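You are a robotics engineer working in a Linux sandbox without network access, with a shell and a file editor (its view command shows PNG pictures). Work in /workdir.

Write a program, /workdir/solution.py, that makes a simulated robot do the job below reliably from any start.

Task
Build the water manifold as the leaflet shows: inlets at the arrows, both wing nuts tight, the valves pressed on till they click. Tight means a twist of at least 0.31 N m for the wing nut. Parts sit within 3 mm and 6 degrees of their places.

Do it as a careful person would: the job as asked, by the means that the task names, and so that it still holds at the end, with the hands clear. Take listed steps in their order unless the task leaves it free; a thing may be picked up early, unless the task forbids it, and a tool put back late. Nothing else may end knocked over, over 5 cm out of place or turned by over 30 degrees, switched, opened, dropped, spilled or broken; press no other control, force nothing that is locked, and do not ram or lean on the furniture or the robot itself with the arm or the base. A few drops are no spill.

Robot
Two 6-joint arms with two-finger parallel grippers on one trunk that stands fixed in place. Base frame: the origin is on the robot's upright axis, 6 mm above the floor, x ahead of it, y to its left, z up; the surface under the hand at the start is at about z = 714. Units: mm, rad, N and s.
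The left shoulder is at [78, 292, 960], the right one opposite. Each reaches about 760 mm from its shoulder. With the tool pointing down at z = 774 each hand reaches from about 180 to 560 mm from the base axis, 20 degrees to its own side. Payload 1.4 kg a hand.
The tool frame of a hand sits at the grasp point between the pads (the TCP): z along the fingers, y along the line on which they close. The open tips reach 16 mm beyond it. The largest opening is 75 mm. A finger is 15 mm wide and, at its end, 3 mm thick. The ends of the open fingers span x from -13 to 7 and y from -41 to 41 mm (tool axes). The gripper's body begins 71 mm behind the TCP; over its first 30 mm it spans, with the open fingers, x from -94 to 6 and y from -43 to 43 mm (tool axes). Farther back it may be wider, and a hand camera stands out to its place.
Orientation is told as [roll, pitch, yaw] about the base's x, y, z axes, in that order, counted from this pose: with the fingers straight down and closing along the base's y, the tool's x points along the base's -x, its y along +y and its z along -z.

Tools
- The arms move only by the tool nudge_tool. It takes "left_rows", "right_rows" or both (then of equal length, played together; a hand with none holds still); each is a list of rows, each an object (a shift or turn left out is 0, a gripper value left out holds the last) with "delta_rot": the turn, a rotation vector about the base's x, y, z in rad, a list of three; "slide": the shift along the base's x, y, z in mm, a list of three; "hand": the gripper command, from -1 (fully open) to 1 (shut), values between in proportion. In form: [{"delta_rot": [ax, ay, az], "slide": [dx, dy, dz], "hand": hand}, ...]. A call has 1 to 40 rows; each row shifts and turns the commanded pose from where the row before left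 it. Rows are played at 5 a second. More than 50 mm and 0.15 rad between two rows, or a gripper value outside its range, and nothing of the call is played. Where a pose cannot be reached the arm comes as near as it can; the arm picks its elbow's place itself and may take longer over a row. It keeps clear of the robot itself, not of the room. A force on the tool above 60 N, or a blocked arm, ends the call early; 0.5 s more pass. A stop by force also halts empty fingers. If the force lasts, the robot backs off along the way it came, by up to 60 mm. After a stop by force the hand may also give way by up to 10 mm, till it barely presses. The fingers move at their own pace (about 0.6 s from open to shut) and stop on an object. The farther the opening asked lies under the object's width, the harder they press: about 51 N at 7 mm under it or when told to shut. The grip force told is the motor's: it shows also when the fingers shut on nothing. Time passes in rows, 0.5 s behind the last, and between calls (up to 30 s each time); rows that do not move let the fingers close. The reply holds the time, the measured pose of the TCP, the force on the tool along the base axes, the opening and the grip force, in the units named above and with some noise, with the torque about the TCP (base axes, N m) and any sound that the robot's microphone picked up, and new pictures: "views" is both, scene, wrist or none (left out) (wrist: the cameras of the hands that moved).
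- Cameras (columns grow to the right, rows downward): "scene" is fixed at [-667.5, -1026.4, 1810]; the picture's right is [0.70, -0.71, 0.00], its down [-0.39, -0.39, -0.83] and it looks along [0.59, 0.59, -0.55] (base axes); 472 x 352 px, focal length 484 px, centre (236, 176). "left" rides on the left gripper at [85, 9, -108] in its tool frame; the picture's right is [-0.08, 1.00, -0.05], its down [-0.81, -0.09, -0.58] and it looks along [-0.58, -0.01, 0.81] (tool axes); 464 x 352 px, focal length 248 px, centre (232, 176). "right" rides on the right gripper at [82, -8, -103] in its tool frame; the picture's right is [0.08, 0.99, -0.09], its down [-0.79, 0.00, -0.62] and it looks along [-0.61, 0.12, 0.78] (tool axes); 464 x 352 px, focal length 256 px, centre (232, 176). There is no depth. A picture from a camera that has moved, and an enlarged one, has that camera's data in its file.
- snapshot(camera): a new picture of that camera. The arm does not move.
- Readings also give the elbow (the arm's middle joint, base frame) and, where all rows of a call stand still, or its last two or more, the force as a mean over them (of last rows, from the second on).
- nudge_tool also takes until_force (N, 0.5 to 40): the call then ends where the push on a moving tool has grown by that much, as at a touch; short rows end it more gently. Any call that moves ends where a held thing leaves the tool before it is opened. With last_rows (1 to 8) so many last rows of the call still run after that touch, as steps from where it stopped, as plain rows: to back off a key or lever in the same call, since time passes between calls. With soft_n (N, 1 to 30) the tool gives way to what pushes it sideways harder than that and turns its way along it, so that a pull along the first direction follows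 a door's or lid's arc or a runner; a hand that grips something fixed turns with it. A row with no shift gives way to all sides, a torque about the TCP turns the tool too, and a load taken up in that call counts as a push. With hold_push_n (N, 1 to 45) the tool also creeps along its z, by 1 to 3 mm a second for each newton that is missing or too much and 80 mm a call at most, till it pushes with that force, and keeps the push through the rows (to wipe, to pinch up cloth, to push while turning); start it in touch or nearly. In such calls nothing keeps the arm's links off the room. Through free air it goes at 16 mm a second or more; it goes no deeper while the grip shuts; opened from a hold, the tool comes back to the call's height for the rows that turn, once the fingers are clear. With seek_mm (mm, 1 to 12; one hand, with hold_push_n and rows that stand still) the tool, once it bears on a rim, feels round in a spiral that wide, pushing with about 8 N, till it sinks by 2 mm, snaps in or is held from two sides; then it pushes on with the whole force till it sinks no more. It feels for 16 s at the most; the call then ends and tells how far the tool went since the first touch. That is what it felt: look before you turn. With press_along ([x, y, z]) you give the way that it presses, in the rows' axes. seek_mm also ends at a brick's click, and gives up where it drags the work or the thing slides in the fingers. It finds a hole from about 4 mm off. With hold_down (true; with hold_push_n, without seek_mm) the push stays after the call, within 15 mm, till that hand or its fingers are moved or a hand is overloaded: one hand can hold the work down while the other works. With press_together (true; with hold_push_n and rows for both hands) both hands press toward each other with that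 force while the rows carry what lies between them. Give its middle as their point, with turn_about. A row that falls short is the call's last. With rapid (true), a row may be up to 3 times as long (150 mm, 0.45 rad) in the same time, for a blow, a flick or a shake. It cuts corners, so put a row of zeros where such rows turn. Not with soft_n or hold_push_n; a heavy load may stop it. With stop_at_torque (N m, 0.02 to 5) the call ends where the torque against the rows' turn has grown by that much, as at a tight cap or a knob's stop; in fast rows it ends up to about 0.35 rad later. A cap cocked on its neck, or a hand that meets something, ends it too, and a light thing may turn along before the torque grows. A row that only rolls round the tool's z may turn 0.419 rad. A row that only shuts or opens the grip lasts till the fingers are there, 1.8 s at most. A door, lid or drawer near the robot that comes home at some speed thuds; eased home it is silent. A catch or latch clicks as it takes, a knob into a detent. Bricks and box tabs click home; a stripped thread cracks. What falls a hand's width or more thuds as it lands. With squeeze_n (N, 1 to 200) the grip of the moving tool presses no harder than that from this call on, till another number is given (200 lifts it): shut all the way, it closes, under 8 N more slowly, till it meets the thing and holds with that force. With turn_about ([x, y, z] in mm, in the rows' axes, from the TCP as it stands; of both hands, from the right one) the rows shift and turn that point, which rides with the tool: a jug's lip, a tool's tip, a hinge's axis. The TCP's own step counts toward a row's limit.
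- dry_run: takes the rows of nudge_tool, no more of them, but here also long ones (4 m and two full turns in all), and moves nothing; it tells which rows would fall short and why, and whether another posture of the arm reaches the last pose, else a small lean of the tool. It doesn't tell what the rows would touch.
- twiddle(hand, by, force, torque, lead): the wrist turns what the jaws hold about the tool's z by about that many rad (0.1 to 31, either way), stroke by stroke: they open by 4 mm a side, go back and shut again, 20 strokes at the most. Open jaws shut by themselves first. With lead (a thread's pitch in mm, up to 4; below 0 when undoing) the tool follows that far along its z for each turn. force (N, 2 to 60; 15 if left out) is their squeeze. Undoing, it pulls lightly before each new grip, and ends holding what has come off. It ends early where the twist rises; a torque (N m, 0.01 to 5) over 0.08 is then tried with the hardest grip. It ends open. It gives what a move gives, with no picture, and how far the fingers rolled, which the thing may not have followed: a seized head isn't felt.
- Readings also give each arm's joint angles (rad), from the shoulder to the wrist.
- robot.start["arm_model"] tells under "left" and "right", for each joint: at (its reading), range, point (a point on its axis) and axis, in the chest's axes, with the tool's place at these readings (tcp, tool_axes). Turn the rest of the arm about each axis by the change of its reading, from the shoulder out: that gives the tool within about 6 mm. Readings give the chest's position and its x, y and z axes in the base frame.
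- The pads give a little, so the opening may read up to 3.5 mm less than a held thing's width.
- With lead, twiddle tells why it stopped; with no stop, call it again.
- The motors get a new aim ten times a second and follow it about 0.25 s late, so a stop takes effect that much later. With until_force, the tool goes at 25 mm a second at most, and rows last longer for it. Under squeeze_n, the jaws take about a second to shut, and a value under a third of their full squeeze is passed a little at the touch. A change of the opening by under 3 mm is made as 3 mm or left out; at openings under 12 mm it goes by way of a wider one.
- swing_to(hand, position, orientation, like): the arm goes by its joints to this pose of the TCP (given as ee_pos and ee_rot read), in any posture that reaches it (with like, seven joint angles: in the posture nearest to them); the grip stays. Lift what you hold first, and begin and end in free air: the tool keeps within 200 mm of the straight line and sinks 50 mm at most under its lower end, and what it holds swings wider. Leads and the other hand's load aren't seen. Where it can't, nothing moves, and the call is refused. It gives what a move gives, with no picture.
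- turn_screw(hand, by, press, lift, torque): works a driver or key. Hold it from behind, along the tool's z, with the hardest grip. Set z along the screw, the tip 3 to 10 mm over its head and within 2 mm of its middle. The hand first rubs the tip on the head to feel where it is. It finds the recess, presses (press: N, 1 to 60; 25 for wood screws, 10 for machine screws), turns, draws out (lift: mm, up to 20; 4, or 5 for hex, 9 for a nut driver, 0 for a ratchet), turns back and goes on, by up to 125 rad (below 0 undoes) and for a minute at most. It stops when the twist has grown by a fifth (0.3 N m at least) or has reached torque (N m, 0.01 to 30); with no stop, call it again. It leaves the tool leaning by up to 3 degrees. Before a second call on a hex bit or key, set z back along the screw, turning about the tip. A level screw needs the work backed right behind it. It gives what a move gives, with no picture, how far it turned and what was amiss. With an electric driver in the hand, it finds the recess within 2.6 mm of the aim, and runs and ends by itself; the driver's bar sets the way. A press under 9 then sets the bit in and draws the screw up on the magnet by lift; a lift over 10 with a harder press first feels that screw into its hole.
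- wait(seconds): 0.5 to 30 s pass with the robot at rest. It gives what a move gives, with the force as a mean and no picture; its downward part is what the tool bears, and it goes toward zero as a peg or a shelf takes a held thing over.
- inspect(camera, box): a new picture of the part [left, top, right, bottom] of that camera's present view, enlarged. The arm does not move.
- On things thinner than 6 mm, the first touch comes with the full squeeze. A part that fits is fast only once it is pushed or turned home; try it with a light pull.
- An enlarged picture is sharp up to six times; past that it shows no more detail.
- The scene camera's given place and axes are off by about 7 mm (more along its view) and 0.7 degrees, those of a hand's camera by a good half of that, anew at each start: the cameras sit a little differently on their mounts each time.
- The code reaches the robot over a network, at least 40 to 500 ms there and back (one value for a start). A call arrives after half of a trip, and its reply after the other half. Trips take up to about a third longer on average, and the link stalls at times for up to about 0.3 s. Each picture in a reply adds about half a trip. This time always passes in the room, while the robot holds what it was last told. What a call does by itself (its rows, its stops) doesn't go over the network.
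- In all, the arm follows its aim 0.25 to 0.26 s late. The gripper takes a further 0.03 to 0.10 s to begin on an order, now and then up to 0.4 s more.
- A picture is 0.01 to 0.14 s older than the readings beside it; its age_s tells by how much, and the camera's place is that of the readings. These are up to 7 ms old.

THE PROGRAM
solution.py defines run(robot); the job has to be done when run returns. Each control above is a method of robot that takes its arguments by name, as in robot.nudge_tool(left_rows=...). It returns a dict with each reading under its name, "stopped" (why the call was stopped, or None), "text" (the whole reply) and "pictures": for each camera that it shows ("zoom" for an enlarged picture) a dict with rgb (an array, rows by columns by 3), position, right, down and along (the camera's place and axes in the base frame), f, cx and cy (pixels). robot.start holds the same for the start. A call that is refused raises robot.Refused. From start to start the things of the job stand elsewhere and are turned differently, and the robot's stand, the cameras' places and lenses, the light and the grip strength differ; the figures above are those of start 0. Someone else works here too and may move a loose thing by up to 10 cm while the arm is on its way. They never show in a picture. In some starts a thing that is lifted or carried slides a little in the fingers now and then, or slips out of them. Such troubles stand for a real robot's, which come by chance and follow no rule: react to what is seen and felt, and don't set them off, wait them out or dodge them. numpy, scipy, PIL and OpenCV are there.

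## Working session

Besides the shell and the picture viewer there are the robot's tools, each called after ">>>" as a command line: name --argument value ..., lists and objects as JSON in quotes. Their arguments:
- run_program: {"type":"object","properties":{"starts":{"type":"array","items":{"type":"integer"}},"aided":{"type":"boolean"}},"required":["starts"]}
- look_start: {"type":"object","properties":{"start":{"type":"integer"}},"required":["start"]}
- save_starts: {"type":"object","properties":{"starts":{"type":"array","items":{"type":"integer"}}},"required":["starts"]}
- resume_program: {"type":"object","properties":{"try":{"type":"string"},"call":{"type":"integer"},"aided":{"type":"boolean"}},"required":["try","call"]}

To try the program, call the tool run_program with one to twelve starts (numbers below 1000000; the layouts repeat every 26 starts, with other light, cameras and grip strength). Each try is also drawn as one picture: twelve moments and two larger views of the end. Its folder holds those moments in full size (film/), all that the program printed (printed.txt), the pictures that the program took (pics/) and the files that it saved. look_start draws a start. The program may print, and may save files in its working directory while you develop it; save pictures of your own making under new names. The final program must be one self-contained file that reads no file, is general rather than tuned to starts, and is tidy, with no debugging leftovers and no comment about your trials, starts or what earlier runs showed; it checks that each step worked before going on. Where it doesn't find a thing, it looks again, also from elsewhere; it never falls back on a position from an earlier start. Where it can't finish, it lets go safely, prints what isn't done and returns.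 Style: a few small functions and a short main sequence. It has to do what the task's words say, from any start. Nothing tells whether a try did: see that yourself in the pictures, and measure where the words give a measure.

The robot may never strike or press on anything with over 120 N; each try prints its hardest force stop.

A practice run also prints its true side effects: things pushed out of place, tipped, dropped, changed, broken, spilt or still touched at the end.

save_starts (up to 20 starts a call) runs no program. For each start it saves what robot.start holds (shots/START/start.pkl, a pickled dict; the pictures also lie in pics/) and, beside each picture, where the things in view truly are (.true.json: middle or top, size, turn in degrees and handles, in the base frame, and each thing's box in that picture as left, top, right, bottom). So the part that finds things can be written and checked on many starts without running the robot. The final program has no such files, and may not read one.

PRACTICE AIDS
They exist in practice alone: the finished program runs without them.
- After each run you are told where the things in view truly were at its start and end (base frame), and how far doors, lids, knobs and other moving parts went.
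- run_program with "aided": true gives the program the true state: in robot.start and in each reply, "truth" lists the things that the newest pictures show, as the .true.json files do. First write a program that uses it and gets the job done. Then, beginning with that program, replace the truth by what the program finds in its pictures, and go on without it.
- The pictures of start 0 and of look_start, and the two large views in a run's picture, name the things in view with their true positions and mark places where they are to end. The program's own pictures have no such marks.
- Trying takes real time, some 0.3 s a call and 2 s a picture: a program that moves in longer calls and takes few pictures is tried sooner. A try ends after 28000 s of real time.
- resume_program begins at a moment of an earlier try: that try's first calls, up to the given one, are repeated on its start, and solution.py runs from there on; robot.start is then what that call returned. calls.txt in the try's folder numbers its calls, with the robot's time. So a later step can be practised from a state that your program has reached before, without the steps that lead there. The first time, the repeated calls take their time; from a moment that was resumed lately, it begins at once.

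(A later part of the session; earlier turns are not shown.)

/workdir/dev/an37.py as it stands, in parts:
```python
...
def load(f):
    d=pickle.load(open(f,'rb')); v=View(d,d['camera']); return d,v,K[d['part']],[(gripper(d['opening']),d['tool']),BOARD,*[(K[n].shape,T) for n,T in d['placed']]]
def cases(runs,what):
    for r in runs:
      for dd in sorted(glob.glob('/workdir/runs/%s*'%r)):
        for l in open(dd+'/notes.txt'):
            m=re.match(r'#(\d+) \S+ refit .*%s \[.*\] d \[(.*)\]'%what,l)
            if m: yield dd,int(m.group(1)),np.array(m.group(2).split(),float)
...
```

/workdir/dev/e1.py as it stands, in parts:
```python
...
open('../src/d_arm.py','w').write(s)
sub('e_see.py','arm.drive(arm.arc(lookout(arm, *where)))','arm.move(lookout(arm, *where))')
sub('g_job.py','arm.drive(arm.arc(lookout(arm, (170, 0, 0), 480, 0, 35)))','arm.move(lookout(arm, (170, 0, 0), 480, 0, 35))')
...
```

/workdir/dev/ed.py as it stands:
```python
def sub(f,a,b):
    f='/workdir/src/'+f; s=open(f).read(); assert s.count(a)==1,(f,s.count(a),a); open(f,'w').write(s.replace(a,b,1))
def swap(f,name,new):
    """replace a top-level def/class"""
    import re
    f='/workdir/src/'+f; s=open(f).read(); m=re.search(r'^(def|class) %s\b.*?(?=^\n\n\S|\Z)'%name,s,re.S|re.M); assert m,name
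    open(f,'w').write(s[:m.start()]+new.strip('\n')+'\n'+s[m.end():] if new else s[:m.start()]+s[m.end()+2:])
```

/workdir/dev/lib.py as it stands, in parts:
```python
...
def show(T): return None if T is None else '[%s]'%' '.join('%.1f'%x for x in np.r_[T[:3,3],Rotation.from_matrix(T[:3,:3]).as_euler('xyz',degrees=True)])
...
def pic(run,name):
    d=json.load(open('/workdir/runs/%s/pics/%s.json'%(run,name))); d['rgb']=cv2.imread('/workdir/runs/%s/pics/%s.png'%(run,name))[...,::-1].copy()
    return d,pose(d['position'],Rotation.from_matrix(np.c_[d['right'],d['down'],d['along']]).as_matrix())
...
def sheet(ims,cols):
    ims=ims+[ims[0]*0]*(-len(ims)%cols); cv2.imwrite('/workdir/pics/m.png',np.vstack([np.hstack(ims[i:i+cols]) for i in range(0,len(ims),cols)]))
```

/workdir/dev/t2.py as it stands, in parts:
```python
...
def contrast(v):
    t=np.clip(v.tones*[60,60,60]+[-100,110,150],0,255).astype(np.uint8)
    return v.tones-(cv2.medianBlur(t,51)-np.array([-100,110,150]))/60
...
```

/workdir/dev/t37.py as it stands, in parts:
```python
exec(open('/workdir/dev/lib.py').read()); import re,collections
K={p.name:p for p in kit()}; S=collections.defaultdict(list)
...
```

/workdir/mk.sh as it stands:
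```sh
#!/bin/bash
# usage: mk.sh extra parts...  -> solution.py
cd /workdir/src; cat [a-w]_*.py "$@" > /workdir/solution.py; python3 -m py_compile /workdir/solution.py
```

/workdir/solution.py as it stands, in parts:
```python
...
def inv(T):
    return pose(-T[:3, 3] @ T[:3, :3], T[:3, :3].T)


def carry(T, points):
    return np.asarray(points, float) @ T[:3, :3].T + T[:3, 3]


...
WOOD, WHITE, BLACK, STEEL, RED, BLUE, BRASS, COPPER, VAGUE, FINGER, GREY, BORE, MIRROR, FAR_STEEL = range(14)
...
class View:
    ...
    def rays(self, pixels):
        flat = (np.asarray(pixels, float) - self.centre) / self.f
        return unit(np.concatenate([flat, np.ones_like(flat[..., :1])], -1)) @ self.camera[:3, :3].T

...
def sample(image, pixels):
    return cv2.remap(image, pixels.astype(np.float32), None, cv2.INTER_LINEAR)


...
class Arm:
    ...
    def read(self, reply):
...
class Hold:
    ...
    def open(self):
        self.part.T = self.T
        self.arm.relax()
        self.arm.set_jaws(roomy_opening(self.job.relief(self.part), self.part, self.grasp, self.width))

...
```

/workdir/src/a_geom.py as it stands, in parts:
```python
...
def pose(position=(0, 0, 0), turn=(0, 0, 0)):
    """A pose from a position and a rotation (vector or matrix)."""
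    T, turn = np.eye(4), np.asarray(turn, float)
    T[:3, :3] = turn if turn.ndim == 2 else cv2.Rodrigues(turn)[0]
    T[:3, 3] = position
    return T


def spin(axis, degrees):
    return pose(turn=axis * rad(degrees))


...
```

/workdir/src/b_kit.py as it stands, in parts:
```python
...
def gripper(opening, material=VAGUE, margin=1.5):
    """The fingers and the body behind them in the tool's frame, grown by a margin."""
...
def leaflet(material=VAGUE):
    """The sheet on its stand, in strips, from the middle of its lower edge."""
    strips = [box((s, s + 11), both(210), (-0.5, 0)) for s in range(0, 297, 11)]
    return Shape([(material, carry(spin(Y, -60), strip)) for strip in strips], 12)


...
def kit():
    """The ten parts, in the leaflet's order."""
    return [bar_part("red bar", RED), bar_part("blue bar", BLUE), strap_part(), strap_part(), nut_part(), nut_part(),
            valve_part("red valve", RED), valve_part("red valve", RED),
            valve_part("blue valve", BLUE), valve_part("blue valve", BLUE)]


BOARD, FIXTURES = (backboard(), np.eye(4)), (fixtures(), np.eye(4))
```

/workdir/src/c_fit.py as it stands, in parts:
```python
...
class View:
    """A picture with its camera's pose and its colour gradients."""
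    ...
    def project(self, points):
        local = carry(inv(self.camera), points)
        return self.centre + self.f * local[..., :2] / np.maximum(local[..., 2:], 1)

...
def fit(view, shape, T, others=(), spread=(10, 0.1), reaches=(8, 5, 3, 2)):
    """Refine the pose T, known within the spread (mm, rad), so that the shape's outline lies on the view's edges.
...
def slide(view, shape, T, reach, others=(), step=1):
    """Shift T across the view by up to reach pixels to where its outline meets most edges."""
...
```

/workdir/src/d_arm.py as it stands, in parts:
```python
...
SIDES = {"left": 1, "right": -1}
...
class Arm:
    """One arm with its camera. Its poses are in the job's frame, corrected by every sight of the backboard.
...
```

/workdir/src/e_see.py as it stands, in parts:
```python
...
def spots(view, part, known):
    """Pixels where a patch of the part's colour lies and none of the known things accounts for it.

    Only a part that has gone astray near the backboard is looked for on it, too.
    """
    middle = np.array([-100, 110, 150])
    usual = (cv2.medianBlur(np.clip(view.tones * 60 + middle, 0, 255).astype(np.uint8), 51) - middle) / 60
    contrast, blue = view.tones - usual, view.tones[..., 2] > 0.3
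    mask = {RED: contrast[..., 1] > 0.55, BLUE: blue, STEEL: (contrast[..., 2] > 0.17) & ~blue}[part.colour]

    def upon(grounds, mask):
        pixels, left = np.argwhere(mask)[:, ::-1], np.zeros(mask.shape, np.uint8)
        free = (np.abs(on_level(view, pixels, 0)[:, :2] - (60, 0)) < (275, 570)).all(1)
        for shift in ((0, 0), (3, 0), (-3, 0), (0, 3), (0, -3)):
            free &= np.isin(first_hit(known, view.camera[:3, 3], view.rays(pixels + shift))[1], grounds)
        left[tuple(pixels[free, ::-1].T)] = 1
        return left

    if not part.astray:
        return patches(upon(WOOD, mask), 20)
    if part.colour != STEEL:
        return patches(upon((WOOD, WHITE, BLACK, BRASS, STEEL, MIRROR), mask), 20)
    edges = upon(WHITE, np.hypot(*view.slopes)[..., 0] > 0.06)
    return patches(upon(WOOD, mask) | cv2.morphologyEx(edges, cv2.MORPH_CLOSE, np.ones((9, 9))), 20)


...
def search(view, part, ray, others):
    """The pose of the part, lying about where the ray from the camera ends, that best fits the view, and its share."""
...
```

>>> run_program --starts '[76329,196868,369764,532724,499983,736343,761935,146982,522304,432993,529657,260476]'

```text
start 76329: the program ran to its end; ended at 2834 s after 1467 calls; force stops 0; side effects: none; picture: runs/058_start76329/film.png
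truly, at the start (base frame, mm): red manifold bar middle [454.0, 276.0, 768.0], turned -178.0 degrees; blue manifold bar middle [467.0, -133.0, 768.0], turned -178.0 degrees; clamp strap middle [500.0, 349.0, 758.0], turned 100.0 degrees; clamp strap middle [514.0, -189.0, 758.0], turned -88.0 degrees; wing nut middle [382.0, 461.0, 737.0], turned -119.0 degrees; wing nut middle [360.0, -199.0, 752.0], turned 145.0 degrees; red valve middle [402.0, 372.0, 755.0], turned -135.0 degrees; red valve middle [467.0, 496.0, 740.0], turned 30.0 degrees; blue valve middle [472.0, -245.0, 772.0], turned -97.0 degrees; blue valve middle [590.0, -301.0, 748.0], turned -47.0 degrees; work light middle [209.0, -608.0, 898.0], turned -42.0 degrees; manifold backboard middle [460.0, 71.0, 779.0], turned -88.0 degrees; manifold job board middle [460.0, 71.0, 742.0], turned -88.0 degrees; work light battery middle [118.0, -713.0, 1045.0], turned -42.0 degrees
truly, at the end (base frame, mm): red manifold bar middle [502.0, 82.0, 791.0], turned -88.0 degrees; blue manifold bar middle [417.0, 79.0, 791.0], turned -88.0 degrees; clamp strap middle [457.0, 167.0, 798.0], turned 92.0 degrees; clamp strap middle [462.0, -23.0, 798.0], turned -88.0 degrees; wing nut middle [456.0, 167.0, 813.0], turned 112.0 degrees; wing nut middle [463.0, -23.0, 813.0], turned -72.0 degrees; red valve middle [496.0, 119.0, 829.0], turned -88.0 degrees; red valve middle [499.0, 29.0, 829.0], turned -88.0 degrees; blue valve middle [414.0, 26.0, 829.0], turned -87.0 degrees; blue valve middle [411.0, 116.0, 829.0], turned -88.0 degrees; work light middle [209.0, -608.0, 898.0], turned -42.0 degrees
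The manifold is built: both wing nuts are tight and all four valves have clicked.

start 196868: the program ran to its end; ended at 2043 s after 1100 calls; force stops 0; side effects: none; picture: runs/058_start196868/film.png
truly, at the start (base frame, mm): red manifold bar middle [414.0, -195.0, 766.0], turned 4.0 degrees; blue manifold bar middle [387.0, 214.0, 766.0], turned -176.0 degrees; clamp strap middle [406.0, 266.0, 753.0], turned 90.0 degrees; clamp strap middle [441.0, -265.0, 753.0], turned 85.0 degrees; wing nut middle [281.0, 315.0, 749.0], turned 84.0 degrees; wing nut middle [327.0, -261.0, 749.0], turned 48.0 degrees; red valve middle [448.0, 369.0, 752.0], turned 31.0 degrees; red valve middle [490.0, 430.0, 737.0], turned 119.0 degrees; blue valve middle [452.0, -310.0, 769.0], turned -86.0 degrees; blue valve middle [533.0, -357.0, 741.0], turned -74.0 degrees; manifold backboard middle [401.0, 9.0, 777.0], turned -86.0 degrees; manifold job board middle [401.0, 9.0, 740.0], turned -86.0 degrees; work light middle [172.0, -679.0, 896.0], turned -40.0 degrees; manifold leaflet middle [652.0, 26.0, 860.0], turned -86.0 degrees
truly, at the end (base frame, mm): red manifold bar middle [442.0, 20.0, 788.0], turned -86.0 degrees; blue manifold bar middle [358.0, 16.0, 788.0], turned -86.0 degrees; clamp strap middle [394.0, 105.0, 796.0], turned 94.0 degrees; clamp strap middle [408.0, -85.0, 796.0], turned 93.0 degrees; wing nut middle [394.0, 105.0, 810.0], turned 115.0 degrees; wing nut middle [407.0, -85.0, 810.0], turned 8.0 degrees; red valve middle [434.0, 56.0, 826.0], turned -86.0 degrees; red valve middle [440.0, -33.0, 826.0], turned -86.0 degrees; blue valve middle [356.0, -37.0, 826.0], turned -86.0 degrees; blue valve middle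 [351.0, 53.0, 826.0], turned -87.0 degrees; work light middle [172.0, -679.0, 896.0], turned -40.0 degrees
truly, parts that move: work light battery release button slides from 0 (shut) to 3 (open) mm: -0 at the start, -0 to -0 on the way, -0 at the end
A red valve slipped from the fingers; looking for it.
A blue valve slipped from the fingers; looking for it.
The manifold is built: both wing nuts are tight and all four valves have clicked.

start 369764: the program ran to its end; ended at 2376 s after 1136 calls; force stops 0; side effects: none; picture: runs/058_start369764/film.png
truly, at the start (base frame, mm): red manifold bar middle [457.0, -235.0, 760.0], turned -180.0 degrees; blue manifold bar middle [455.0, 175.0, 760.0], turned -180.0 degrees; clamp strap middle [499.0, 233.0, 749.0], turned -90.0 degrees; clamp strap middle [499.0, -312.0, 746.0], turned -73.0 degrees; wing nut middle [374.0, 338.0, 732.0], turned -41.0 degrees; wing nut middle [390.0, -326.0, 743.0], turned -10.0 degrees; red valve middle [479.0, 347.0, 740.0], turned 44.0 degrees; red valve middle [563.0, 347.0, 738.0], turned 87.0 degrees; blue valve middle [463.0, -362.0, 763.0], turned -74.0 degrees; blue valve middle [573.0, -394.0, 744.0], turned -61.0 degrees; work light middle [187.0, -703.0, 890.0], turned -44.0 degrees
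truly, at the end (base frame, mm): red manifold bar middle [499.0, -20.0, 783.0], turned -90.0 degrees; blue manifold bar middle [415.0, -22.0, 783.0], turned -90.0 degrees; clamp strap middle [457.0, 66.0, 790.0], turned -90.0 degrees; clamp strap middle [458.0, -124.0, 790.0], turned -90.0 degrees; wing nut middle [456.0, 66.0, 804.0], turned -155.0 degrees; wing nut middle [457.0, -124.0, 804.0], turned -125.0 degrees; red valve middle [494.0, 17.0, 820.0], turned -90.0 degrees; red valve middle [494.0, -73.0, 820.0], turned -90.0 degrees; blue valve middle [410.0, -75.0, 820.0], turned -90.0 degrees; blue valve middle [410.0, 15.0, 820.0], turned -90.0 degrees; work light middle [187.0, -703.0, 890.0], turned -44.0 degrees
The manifold is built: both wing nuts are tight and all four valves have clicked.

start 532724: the program ran to its end; ended at 2252 s after 1204 calls; force stops 0; side effects: none; picture: runs/058_start532724/film.png
truly, at the start (base frame, mm): red manifold bar middle [516.0, 119.0, 753.0], turned 177.0 degrees; blue manifold bar middle [495.0, -290.0, 753.0], turned 177.0 degrees; clamp strap middle [561.0, 164.0, 743.0], turned 95.0 degrees; clamp strap middle [516.0, -347.0, 743.0], turned 89.0 degrees; wing nut middle [460.0, 258.0, 737.0], turned 101.0 degrees; wing nut middle [418.0, -329.0, 737.0], turned 164.0 degrees; red valve middle [553.0, 213.0, 741.0], turned 54.0 degrees; red valve middle [597.0, 303.0, 725.0], turned 153.0 degrees; blue valve middle [515.0, -424.0, 757.0], turned -104.0 degrees; blue valve middle [588.0, -396.0, 757.0], turned -83.0 degrees; manifold backboard middle [506.0, -86.0, 765.0], turned -93.0 degrees; manifold job board middle [506.0, -86.0, 727.0], turned -93.0 degrees; work light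 middle [199.0, -742.0, 884.0], turned -47.0 degrees
truly, at the end (base frame, mm): red manifold bar middle [546.0, -79.0, 776.0], turned -93.0 degrees; blue manifold bar middle [463.0, -74.0, 776.0], turned -93.0 degrees; clamp strap middle [510.0, 10.0, 784.0], turned 87.0 degrees; clamp strap middle [499.0, -180.0, 784.0], turned 87.0 degrees; wing nut middle [509.0, 10.0, 798.0], turned -75.0 degrees; wing nut middle [500.0, -180.0, 798.0], turned -176.0 degrees; red valve middle [543.0, -42.0, 814.0], turned -93.0 degrees; red valve middle [539.0, -132.0, 814.0], turned -94.0 degrees; blue valve middle [455.0, -127.0, 814.0], turned -93.0 degrees; blue valve middle [459.0, -37.0, 814.0], turned -93.0 degrees
truly, parts that move: work light switch turns from -25 (shut) to 25 (open) degrees: 25 at the start, 25 to 25 on the way, 25 at the end
The manifold is built: both wing nuts are tight and all four valves have clicked.

start 499983: the program ran to its end; ended at 2415 s after 1271 calls; force stops 0; side effects: none; picture: runs/058_start499983/film.png
truly, at the start (base frame, mm): red manifold bar middle [511.0, 264.0, 760.0], turned -174.0 degrees; blue manifold bar middle [555.0, -144.0, 760.0], turned -174.0 degrees; clamp strap middle [531.0, 322.0, 749.0], turned 98.0 degrees; clamp strap middle [601.0, -193.0, 749.0], turned 90.0 degrees; wing nut middle [416.0, 373.0, 743.0], turned 152.0 degrees; red valve middle [537.0, 442.0, 731.0], turned -86.0 degrees; red valve middle [585.0, 451.0, 738.0], turned 114.0 degrees; blue valve middle [603.0, -230.0, 763.0], turned -80.0 degrees; blue valve middle [743.0, -261.0, 731.0], turned 166.0 degrees; work light middle [334.0, -637.0, 890.0], turned -38.0 degrees; manifold backboard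 middle [533.0, 60.0, 771.0], turned -84.0 degrees; manifold job board middle [533.0, 60.0, 734.0], turned -84.0 degrees
truly, at the end (base frame, mm): red manifold bar middle [573.0, 72.0, 783.0], turned -84.0 degrees; blue manifold bar middle [490.0, 63.0, 783.0], turned -84.0 degrees; clamp strap middle [522.0, 154.0, 790.0], turned 96.0 degrees; clamp strap middle [542.0, -35.0, 790.0], turned 96.0 degrees; wing nut middle [522.0, 154.0, 804.0], turned 139.0 degrees; wing nut middle [542.0, -35.0, 804.0], turned 69.0 degrees; red valve middle [564.0, 109.0, 820.0], turned -85.0 degrees; red valve middle [574.0, 19.0, 820.0], turned -86.0 degrees; blue valve middle [491.0, 10.0, 820.0], turned -84.0 degrees; blue valve middle [481.0, 99.0, 820.0], turned -83.0 degrees; work light middle [334.0, -637.0, 890.0], turned -38.0 degrees
A wing nut slipped from the fingers; looking for it.
The manifold is built: both wing nuts are tight and all four valves have clicked.

start 736343: the program ran to its end; ended at 1982 s after 1079 calls; force stops 0; side effects: none; picture: runs/058_start736343/film.png
truly, at the start (base frame, mm): red manifold bar middle [417.0, 100.0, 768.0], turned 177.0 degrees; blue manifold bar middle [442.0, -311.0, 768.0], turned 179.0 degrees; clamp strap middle [497.0, 155.0, 758.0], turned -91.0 degrees; clamp strap middle [481.0, -360.0, 758.0], turned 87.0 degrees; wing nut middle [434.0, 276.0, 737.0], turned -61.0 degrees; wing nut middle [378.0, -365.0, 752.0], turned 77.0 degrees; red valve middle [481.0, 240.0, 772.0], turned -87.0 degrees; red valve middle [512.0, 282.0, 740.0], turned 0.0 degrees; blue valve middle [473.0, -412.0, 772.0], turned -74.0 degrees; blue valve middle [539.0, -431.0, 772.0], turned -78.0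 degrees; work light middle [159.0, -771.0, 899.0], turned -45.0 degrees; manifold backboard middle [446.0, -106.0, 780.0], turned -91.0 degrees; manifold job board middle [446.0, -106.0, 742.0], turned -91.0 degrees
truly, at the end (base frame, mm): red manifold bar middle [489.0, -98.0, 791.0], turned -91.0 degrees; blue manifold bar middle [405.0, -97.0, 791.0], turned -91.0 degrees; clamp strap middle [448.0, -11.0, 799.0], turned -91.0 degrees; clamp strap middle [445.0, -201.0, 799.0], turned 88.0 degrees; wing nut middle [293.0, 136.0, 739.0], turned -152.0 degrees; wing nut middle [445.0, -201.0, 813.0], turned 63.0 degrees; red valve middle [481.0, 240.0, 772.0], turned -87.0 degrees; red valve middle [512.0, 282.0, 740.0], turned 0.0 degrees; blue valve middle [473.0, -412.0, 772.0], turned -75.0 degrees; blue valve middle [540.0, -431.0, 772.0], turned -78.0 degrees
A wing nut slipped from the fingers; looking for it.
Stopped: a wing nut was not found. Not fitted: wing nut, red valve, red valve, blue valve, blue valve

start 761935: the program ran to its end; ended at 2074 s after 1093 calls; force stops 0; side effects: none; picture: runs/058_start761935/film.png
truly, at the start (base frame, mm): red manifold bar middle [520.0, 107.0, 765.0], turned 179.0 degrees; blue manifold bar middle [511.0, -303.0, 765.0], turned 179.0 degrees; clamp strap middle [567.0, 155.0, 755.0], turned 81.0 degrees; clamp strap middle [555.0, -361.0, 755.0], turned -77.0 degrees; wing nut middle [454.0, 213.0, 749.0], turned 8.0 degrees; wing nut middle [425.0, -355.0, 749.0], turned 127.0 degrees; red valve middle [493.0, 297.0, 737.0], turned 178.0 degrees; red valve middle [584.0, 226.0, 752.0], turned 178.0 degrees; blue valve middle [549.0, -398.0, 769.0], turned -77.0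 degrees; blue valve middle [663.0, -409.0, 742.0], turned -20.0 degrees; work light middle [229.0, -764.0, 895.0], turned -45.0 degrees; manifold backboard middle [516.0, -98.0, 776.0], turned -91.0 degrees; manifold job board middle [516.0, -98.0, 739.0], turned -91.0 degrees
truly, at the end (base frame, mm): red manifold bar middle [557.0, -90.0, 788.0], turned -91.0 degrees; blue manifold bar middle [473.0, -88.0, 788.0], turned -91.0 degrees; clamp strap middle [516.0, -2.0, 795.0], turned 89.0 degrees; clamp strap middle [514.0, -193.0, 795.0], turned -91.0 degrees; wing nut middle [517.0, -3.0, 810.0], turned -77.0 degrees; wing nut middle [513.0, -193.0, 810.0], turned -168.0 degrees; red valve middle [551.0, -143.0, 826.0], turned -89.0 degrees; red valve middle [553.0, -53.0, 826.0], turned -91.0 degrees; blue valve middle [467.0, -141.0, 826.0], turned -91.0 degrees; blue valve middle [469.0, -51.0, 826.0], turned -90.0 degrees
truly, parts that move: work light switch turns from -25 (shut) to 25 (open) degrees: 25 at the start, 25 to 25 on the way, 25 at the end
A wing nut slipped from the fingers; looking for it.
The manifold is built: both wing nuts are tight and all four valves have clicked.

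start 146982: the program ran to its end; ended at 2225 s after 1114 calls; force stops 0; side effects: none; picture: runs/058_start146982/film.png
truly, at the start (base frame, mm): red manifold bar middle [416.0, 129.0, 761.0], turned -176.0 degrees; blue manifold bar middle [443.0, -280.0, 761.0], turned -176.0 degrees; clamp strap middle [452.0, 204.0, 750.0], turned 92.0 degrees; clamp strap middle [497.0, -331.0, 750.0], turned -92.0 degrees; wing nut middle [348.0, 297.0, 730.0], turned -123.0 degrees; wing nut middle [360.0, -329.0, 745.0], turned -25.0 degrees; red valve middle [423.0, 276.0, 747.0], turned -6.0 degrees; red valve middle [473.0, 314.0, 732.0], turned 118.0 degrees; blue valve middle [472.0, -407.0, 764.0], turned -99.0 degrees; blue valve middle [559.0, -465.0, 739.0], turned -47.0 degrees; manifold backboard middle [429.0, -75.0, 772.0], turned -86.0 degrees; manifold job board middle [429.0, -75.0, 735.0], turned -86.0 degrees; manifold leaflet middle [702.0, -159.0, 855.0], turned -83.0 degrees
truly, at the end (base frame, mm): red manifold bar middle [471.0, -63.0, 784.0], turned -86.0 degrees; blue manifold bar middle [387.0, -69.0, 784.0], turned -86.0 degrees; clamp strap middle [423.0, 20.0, 791.0], turned 93.0 degrees; clamp strap middle [436.0, -170.0, 791.0], turned -86.0 degrees; wing nut middle [424.0, 20.0, 806.0], turned -141.0 degrees; wing nut middle [436.0, -170.0, 806.0], turned -120.0 degrees; red valve middle [464.0, -27.0, 821.0], turned -86.0 degrees; red valve middle [470.0, -117.0, 821.0], turned -85.0 degrees; blue valve middle [385.0, -122.0, 821.0], turned -86.0 degrees; blue valve middle [380.0, -32.0, 821.0], turned -87.0 degrees
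A wing nut slipped from the fingers; looking for it.
The manifold is built: both wing nuts are tight and all four valves have clicked.

start 522304: the program ran to its end; ended at 2118 s after 1109 calls; force stops 0; side effects: none; picture: runs/058_start522304/film.png
truly, at the start (base frame, mm): red manifold bar middle [458.0, 232.0, 754.0], turned 175.0 degrees; blue manifold bar middle [420.0, -176.0, 754.0], turned 175.0 degrees; clamp strap middle [514.0, 275.0, 744.0], turned 93.0 degrees; clamp strap middle [460.0, -237.0, 744.0], turned 85.0 degrees; wing nut middle [349.0, 330.0, 738.0], turned 141.0 degrees; wing nut middle [311.0, -253.0, 738.0], turned 53.0 degrees; red valve middle [479.0, 368.0, 741.0], turned 115.0 degrees; red valve middle [554.0, 353.0, 741.0], turned -49.0 degrees; blue valve middle [410.0, -273.0, 741.0], turned 32.0 degrees; blue valve middle [487.0, -290.0, 758.0], turned -105.0 degrees; manifold backboard middle [439.0, 28.0, 765.0], turned -95.0 degrees; manifold job board middle [439.0, 28.0, 728.0], turned -95.0 degrees; work light middle [105.0, -615.0, 884.0], turned -49.0 degrees
truly, at the end (base frame, mm): red manifold bar middle [482.0, 32.0, 777.0], turned -96.0 degrees; blue manifold bar middle [399.0, 41.0, 777.0], turned -95.0 degrees; clamp strap middle [449.0, 123.0, 784.0], turned 84.0 degrees; clamp strap middle [430.0, -66.0, 784.0], turned 84.0 degrees; wing nut middle [449.0, 123.0, 799.0], turned -121.0 degrees; wing nut middle [431.0, -66.0, 799.0], turned -91.0 degrees; red valve middle [472.0, -20.0, 815.0], turned -96.0 degrees; red valve middle [481.0, 69.0, 815.0], turned -96.0 degrees; blue valve middle [398.0, 79.0, 815.0], turned -99.0 degrees; blue valve middle [389.0,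 -11.0, 815.0], turned -95.0 degrees; work light middle [105.0, -615.0, 884.0], turned -49.0 degrees
A red valve slipped from the fingers; looking for it.
A red valve slipped from the fingers; looking for it.
The manifold is built: both wing nuts are tight and all four valves have clicked.

start 432993: the program ran to its end; ended at 2155 s after 1093 calls; force stops 0; side effects: none; picture: runs/058_start432993/film.png
truly, at the start (base frame, mm): red manifold bar middle [483.0, 174.0, 758.0], turned -178.0 degrees; blue manifold bar middle [498.0, -236.0, 758.0], turned -178.0 degrees; clamp strap middle [524.0, 257.0, 744.0], turned 85.0 degrees; clamp strap middle [549.0, -304.0, 747.0], turned 89.0 degrees; wing nut middle [474.0, 344.0, 727.0], turned -7.0 degrees; wing nut middle [414.0, -331.0, 742.0], turned -161.0 degrees; red valve middle [534.0, 356.0, 729.0], turned -136.0 degrees; red valve middle [621.0, 357.0, 729.0], turned -102.0 degrees; blue valve middle [533.0, -352.0, 761.0], turned -88.0 degrees; blue valve middle [611.0, -375.0, 748.0], turned -143.0 degrees; manifold backboard middle [491.0, -31.0, 769.0], turned -88.0 degrees; work light middle [243.0, -712.0, 888.0], turned -42.0 degrees; manifold job board middle [491.0, -31.0, 732.0], turned -88.0 degrees
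truly, at the end (base frame, mm): red manifold bar middle [533.0, -22.0, 781.0], turned -88.0 degrees; blue manifold bar middle [448.0, -24.0, 781.0], turned -88.0 degrees; clamp strap middle [487.0, 63.0, 788.0], turned 92.0 degrees; clamp strap middle [493.0, -127.0, 788.0], turned 92.0 degrees; wing nut middle [487.0, 63.0, 803.0], turned -59.0 degrees; wing nut middle [494.0, -127.0, 803.0], turned 92.0 degrees; red valve middle [526.0, 15.0, 818.0], turned -88.0 degrees; red valve middle [529.0, -75.0, 818.0], turned -88.0 degrees; blue valve middle [445.0, -77.0, 818.0], turned -88.0 degrees; blue valve middle [442.0, 13.0, 818.0], turned -87.0 degrees; work light middle [243.0, -712.0, 888.0], turned -42.0 degrees
The manifold is built: both wing nuts are tight and all four valves have clicked.

start 529657: the program ran to its end; ended at 2047 s after 1059 calls; force stops 0; side effects: none; picture: runs/058_start529657/film.png
truly, at the start (base frame, mm): red manifold bar middle [408.0, 257.0, 764.0], turned -179.0 degrees; blue manifold bar middle [413.0, -153.0, 764.0], turned -179.0 degrees; clamp strap middle [430.0, 306.0, 754.0], turned 86.0 degrees; clamp strap middle [459.0, -209.0, 754.0], turned 90.0 degrees; wing nut middle [367.0, 424.0, 733.0], turned -154.0 degrees; wing nut middle [324.0, -229.0, 748.0], turned -165.0 degrees; red valve middle [411.0, 361.0, 751.0], turned -45.0 degrees; red valve middle [525.0, 433.0, 739.0], turned 117.0 degrees; blue valve middle [393.0, -256.0, 751.0], turned -168.0 degrees; blue valve middle [536.0, -283.0, 750.0], turned 80.0 degrees; manifold backboard middle [410.0, 52.0, 776.0], turned -89.0 degrees; manifold job board middle [410.0, 52.0, 738.0], turned -89.0 degrees; work light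 middle [146.0, -623.0, 895.0], turned -43.0 degrees; manifold leaflet middle [672.0, 143.0, 859.0], turned -87.0 degrees
truly, at the end (base frame, mm): red manifold bar middle [453.0, 61.0, 787.0], turned -89.0 degrees; blue manifold bar middle [368.0, 61.0, 787.0], turned -89.0 degrees; clamp strap middle [409.0, 147.0, 795.0], turned 91.0 degrees; clamp strap middle [411.0, -43.0, 795.0], turned 91.0 degrees; wing nut middle [409.0, 147.0, 809.0], turned -119.0 degrees; wing nut middle [411.0, -43.0, 809.0], turned 97.0 degrees; red valve middle [447.0, 98.0, 825.0], turned -90.0 degrees; red valve middle [448.0, 8.0, 825.0], turned -89.0 degrees; blue valve middle [364.0, 8.0, 825.0], turned -89.0 degrees; blue valve middle [362.0, 98.0, 825.0], turned -90.0 degrees; work light middle [146.0, -623.0, 895.0], turned -43.0 degrees
The manifold is built: both wing nuts are tight and all four valves have clicked.

start 260476: the program ran to its end; ended at 2338 s after 1105 calls; force stops 0; side effects: none; picture: runs/058_start260476/film.png
truly, at the start (base frame, mm): red manifold bar middle [442.0, -228.0, 754.0], turned 179.0 degrees; blue manifold bar middle [447.0, 181.0, 754.0], turned 179.0 degrees; clamp strap middle [473.0, 244.0, 743.0], turned 101.0 degrees; clamp strap middle [457.0, -289.0, 742.0], turned 97.0 degrees; wing nut middle [376.0, 307.0, 738.0], turned -27.0 degrees; wing nut middle [357.0, -318.0, 738.0], turned 14.0 degrees; red valve middle [488.0, 370.0, 725.0], turned -36.0 degrees; red valve middle [595.0, 365.0, 725.0], turned 23.0 degrees; blue valve middle [468.0, -362.0, 757.0], turned -96.0 degrees; blue valve middle [627.0, -343.0, 725.0], turned 160.0 degrees; work light middle [164.0, -692.0, 884.0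], turned -45.0 degrees; work light battery middle [68.0, -792.0, 1030.0], turned -45.0 degrees
truly, at the end (base frame, mm): red manifold bar middle [487.0, -15.0, 777.0], turned -91.0 degrees; blue manifold bar middle [403.0, -16.0, 777.0], turned -91.0 degrees; clamp strap middle [447.0, 72.0, 784.0], turned 89.0 degrees; clamp strap middle [443.0, -118.0, 784.0], turned 89.0 degrees; wing nut middle [447.0, 72.0, 799.0], turned 26.0 degrees; wing nut middle [444.0, -118.0, 799.0], turned 167.0 degrees; red valve middle [482.0, -68.0, 814.0], turned -94.0 degrees; blue valve middle [397.0, -69.0, 814.0], turned -90.0 degrees; blue valve middle [399.0, 21.0, 814.0], turned -90.0 degrees; work light battery middle [68.0, -792.0, 1030.0], turned -45.0 degrees; work light middle [164.0, -692.0, 884.0], turned -45.0 degrees
The manifold is built: both wing nuts are tight and all four valves have clicked.
```

```bash
cd /workdir && cp solution.py old/solution_058.py; cat > dev/t38.py <<'E'
exec(open('/workdir/dev/lib.py').read())
R='058_start736343'; P=np.array([293,136,739.]); ims=[]
for f in sorted(glob.glob('/workdir/runs/%s/pics/*.json'%R),key=lambda f:int(os.path.basename(f).split('_')[0])):
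    name=os.path.basename(f)[:-5]; d,C=pic(R,name); l=carry(inv(C),P); px=l[:2]/l[2]*d['f']+[d['cx'],d['cy']]
    if int(name.split('_')[0])>200 and l[2]>0 and 20<px[0]<444 and 10<px[1]<(330 if 'zoom' in name else 200):
        im=cv2.circle(d['rgb'][...,::-1].copy(),tuple(px.astype(int)),int(45*d['f']/l[2]),(0,255,255),1)
        ims.append(cv2.putText(cv2.resize(im,None,fx=.4,fy=.4,interpolation=cv2.INTER_AREA),name,(2,12),0,.45,(0,255,255),1))
print(len(ims)); sheet(ims[:42],7)
E
python3 dev/t38.py 2>&1 | tail -3
```

```text
25
```

View /workdir/pics/m.png

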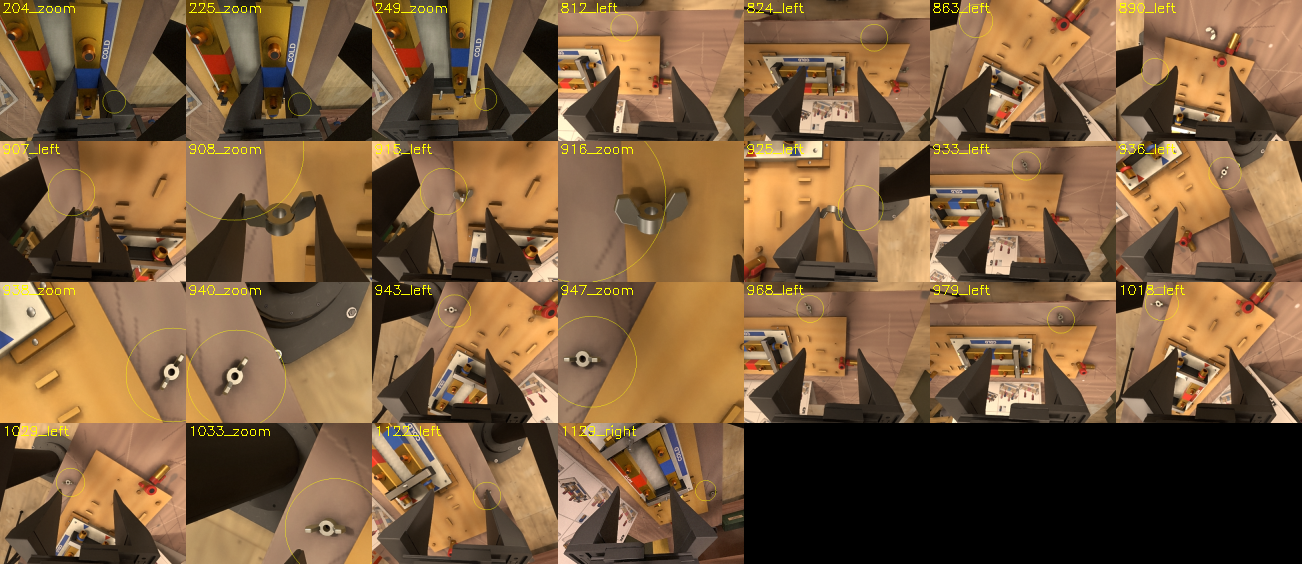

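```bash
cd /workdir && cat > dev/t39.py <<'E'
# build wide-view cases (camera in job frame) with known nut places
exec(open('/workdir/dev/lib.py').read()); import types
start=pickle.load(open('/workdir/shots/10419/start.pkl','rb')); mounts={s:Arm(types.SimpleNamespace(start=start),s).mount for s in SIDES}
parts=kit(); pl=pickle.load(open('/workdir/dev/c10419.pkl','rb'))[1]; placed=[(parts[i].shape,T) for i,T in pl]
R='058_start736343'; J=pose((446.5,-106,749.5))@spin(Z,-1); P=carry(inv(J),[293,136,739.]); cases=[]
for n in (933,936,943,968,979,1018,1029):
    d,C=pic(R,'%d_left'%n); v=View(d,inv(J)@C); oth=[(gripper(75,margin=5),v.camera@inv(mounts['left'])),*placed]
    best=max((fit(v,BOARD[0],slide(v,BOARD[0],pose((x,y,0)),30,oth,2)[0],oth,(8,.03),(10,8,4,3,2)) for x in (-10,10) for y in (-10,10)),key=lambda f:f[1])
    cam=inv(best[0])@v.camera if best[1]>.55 else v.camera; cases.append((n,d,cam,cam@inv(mounts['left']),pl,P)); print(n,'%.2f'%best[1],end='; ')
pickle.dump(cases,open('/workdir/dev/c736.pkl','wb'))
E
python3 dev/t39.py 2>&1 | tail -3; cat > dev/t40.py <<'E'
exec(open('/workdir/dev/lib.py').read()); parts=kit(); nut=parts[4]; ims=[]
for n,d,cam,tool,pl,P in pickle.load(open('/workdir/dev/c736.pkl','rb')):
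    v=View(d,cam); oth=[(gripper(75,margin=5),tool),BOARD,(leaflet(),pose((160,0,-10))),*[(parts[i].shape,T) for i,T in pl]]
    sp=spots(v,nut,oth); px=v.project(P); near=[i for i,s in enumerate(sp) if np.linalg.norm(s-px)<25]; print(n,len(sp),near)
    if n in (933,936,979):
        middle = np.array([-100, 110, 150]); usual = (cv2.medianBlur(np.clip(v.tones * 60 + middle, 0, 255).astype(np.uint8), 51) - middle) / 60
        im=d['rgb'][...,::-1].copy()
        for i,s in enumerate(sp): cv2.putText(im,str(i),tuple(s.astype(int)),0,.4,(0,255,0),1)
        g=lambda a:cv2.cvtColor(np.clip(a*255,0,255).astype(np.uint8),cv2.COLOR_GRAY2BGR)
        ims+=[im[:200],g((v.tones-usual)[...,2]*2+.3)[:200],g(np.sqrt(np.maximum(cv2.cornerMinEigenVal(v.tones[...,0].copy(),13),0))*8)[:200]]
sheet(ims,3)
E
python3 dev/t40.py 2>&1 | tail -8
```

```text
933 0.76; 936 0.85; 943 0.81; 968 0.63; 979 0.83; 1018 0.43; 1029 0.95; 933 1 []
936 7 []
943 7 []
968 5 []
979 4 []
1018 9 []
1029 6 []
```

View /workdir/pics/m.png

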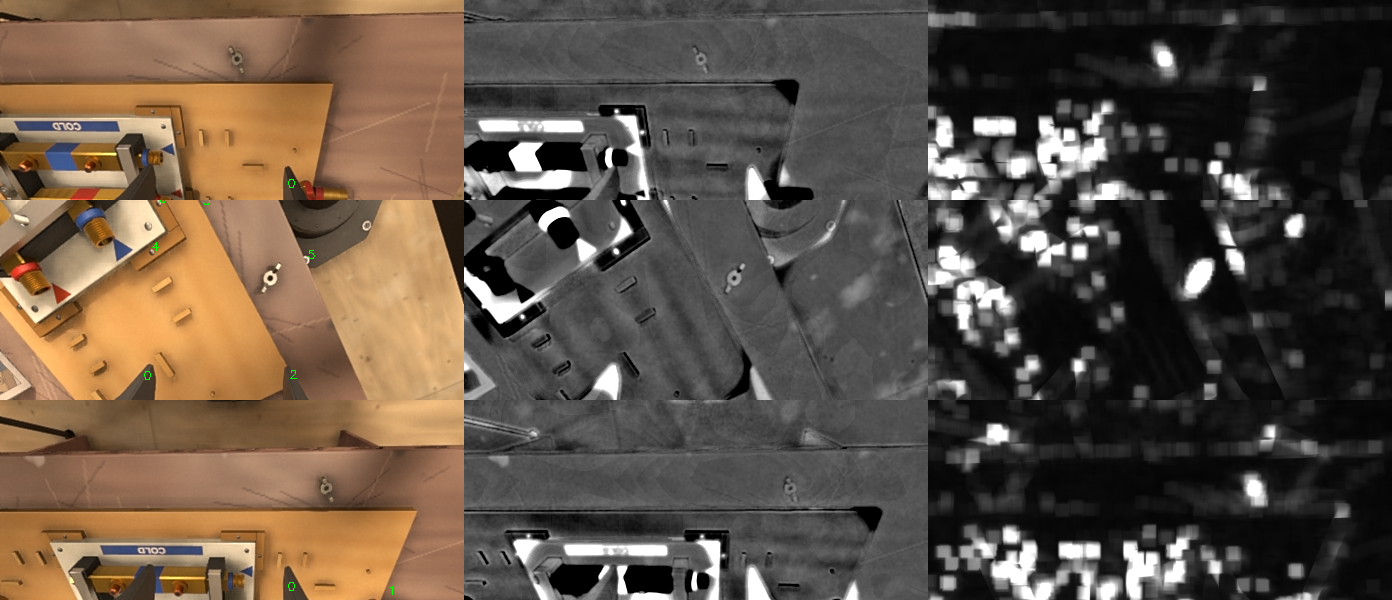

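```bash
cd /workdir && cat > dev/t41.py <<'E'
exec(open('/workdir/dev/lib.py').read())
def con(v):
    middle = np.array([-100, 110, 150]); return v.tones-(cv2.medianBlur(np.clip(v.tones * 60 + middle, 0, 255).astype(np.uint8), 51) - middle) / 60
M={'old':lambda c,k:c[...,2]>.17,'b-r>.22':lambda c,k:(c[...,2]>.17)|(c[...,2]-c[...,1]>.22),'corner':lambda c,k:(c[...,2]>.17)|((c[...,2]-c[...,1]>.15)&(k>.08))}
cor=lambda v:np.sqrt(np.maximum(cv2.cornerMinEigenVal(v.tones[...,0].copy(),13),0))
def area(m,px,r):
    _,_,st,mid=cv2.connectedComponentsWithStats(m.astype(np.uint8)); return max([s[4] for s,c in zip(st[1:],mid[1:]) if np.linalg.norm(c-px)<r],default=0),int((st[1:,4]>=20).sum())
for n,d,cam,tool,pl,P in pickle.load(open('/workdir/dev/c736.pkl','rb')):
    v=View(d,cam); c,k=con(v),cor(v); print(n,*['%d/%d'%area(f(c,k)&(v.tones[...,2]<.3),v.project(P),25) for f in M.values()],end=' | ')
print()
# other starts: nuts found in the first survey of run 054 (ray known), in the wide picture before the zoom
import re; A=[]
for dd in sorted(glob.glob('/workdir/runs/054*')):
    R=os.path.basename(dd); W=[]
    for f in sorted(glob.glob(dd+'/pics/0??_[lr]*.json')): W.append(pic(R,os.path.basename(f)[:-5]))
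    for d,C in W[14:20]:
        v=View(d,C); c,k=con(v),cor(v); A.append([area((f(c,k)&(v.tones[...,2]<.3))[:170],(0,0),1)[1] for f in M.values()])
print(len(A),np.mean(A,0).round(1))
E
python3 dev/t41.py 2>&1 | tail -4
```

```text
933 0/13 53/15 105/19 | 936 19/17 155/22 190/20 | 943 8/22 135/27 171/32 | 968 2/19 79/21 103/24 | 979 0/22 33/26 124/28 | 1018 12/18 149/20 174/24 | 1029 0/18 89/18 119/24 | 
68 [15.  16.3 17.6]
```

```bash
cd /workdir/dev && python3 - <<'E'
from ed import *
sub('e_see.py',"""    mask = {RED: contrast[..., 1] > 0.55, BLUE: blue, STEEL: (contrast[..., 2] > 0.17) & ~blue}[part.colour]
""","""    greyer = (contrast[..., 2] > 0.17) | (contrast[..., 2] - contrast[..., 1] > 0.2)
    mask = {RED: contrast[..., 1] > 0.55, BLUE: blue, STEEL: greyer & ~blue}[part.colour]
""")
E
cd .. && cat > dev/t42.py <<'E'
exec(open('/workdir/dev/lib.py').read()); parts=kit(); nut=parts[4]; Zm={936:940,943:947,1029:1033}
for n,d,cam,tool,pl,P in pickle.load(open('/workdir/dev/c736.pkl','rb')):
    v=View(d,cam); oth=[(gripper(75,margin=5),tool),BOARD,(leaflet(),pose((160,0,-10))),*[(parts[i].shape,T) for i,T in pl]]
    sp=spots(v,nut,oth); px=v.project(P); near=[i for i,s in enumerate(sp) if np.linalg.norm(s-px)<25]; out=[n,len(sp),near]
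    if n in Zm:
        T,sh=search(View(pic('058_start736343','%d_zoom'%Zm[n])[0],cam),nut,v.rays(sp[near[0]]),oth); out+=[show(T),'%.2f'%sh]
    print(*out)
E
python3 dev/t42.py 2>&1 | tail -8; ./mk.sh; awk 'length>120' solution.py; md5sum solution.py; mkdir -p old/src_059; cp src/*.py old/src_059/; python3 -c "
import random; random.seed()
L=[23]+random.sample([l for l in range(26) if l not in (19,22,18,10,3,23,5,4,16,15,11,8)],11); print(L); print([26*random.randrange(600,30000)+l for l in L])"
```

```text
933 2 [1]
936 10 [1, 9] [-159.9 239.6 -17.9 2.4 0.1 29.1] 0.80
943 11 [4, 9] [-158.4 236.6 -17.8 1.4 0.0 -150.3] 0.79
968 6 [4]
979 7 [4]
1018 11 [5]
1029 10 [7] [-159.8 233.9 -17.9 0.7 -0.1 30.0] 0.83
7fbd1e7d1b666984df6dedf505046ce8  solution.py
[23, 7, 6, 2, 1, 12, 20, 25, 9, 17, 0, 21]
[688529, 117865, 194486, 76780, 580399, 154868, 537050, 686087, 580927, 79395, 287534, 659485]
```

```bash
cd /workdir && md5sum solution.py && wc -l solution.py && awk 'length>120' solution.py | wc -l && python3 -c "import ast;ast.parse(open('solution.py').read());print('ok')" && grep -nE "open\(|imwrite|pickle|truth|\.save" solution.py | head
```

```text
7fbd1e7d1b666984df6dedf505046ce8  solution.py
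1623 solution.py
0
ok
1235:    def open(self):
1243:        self.open()
1423:    hold.open()
```

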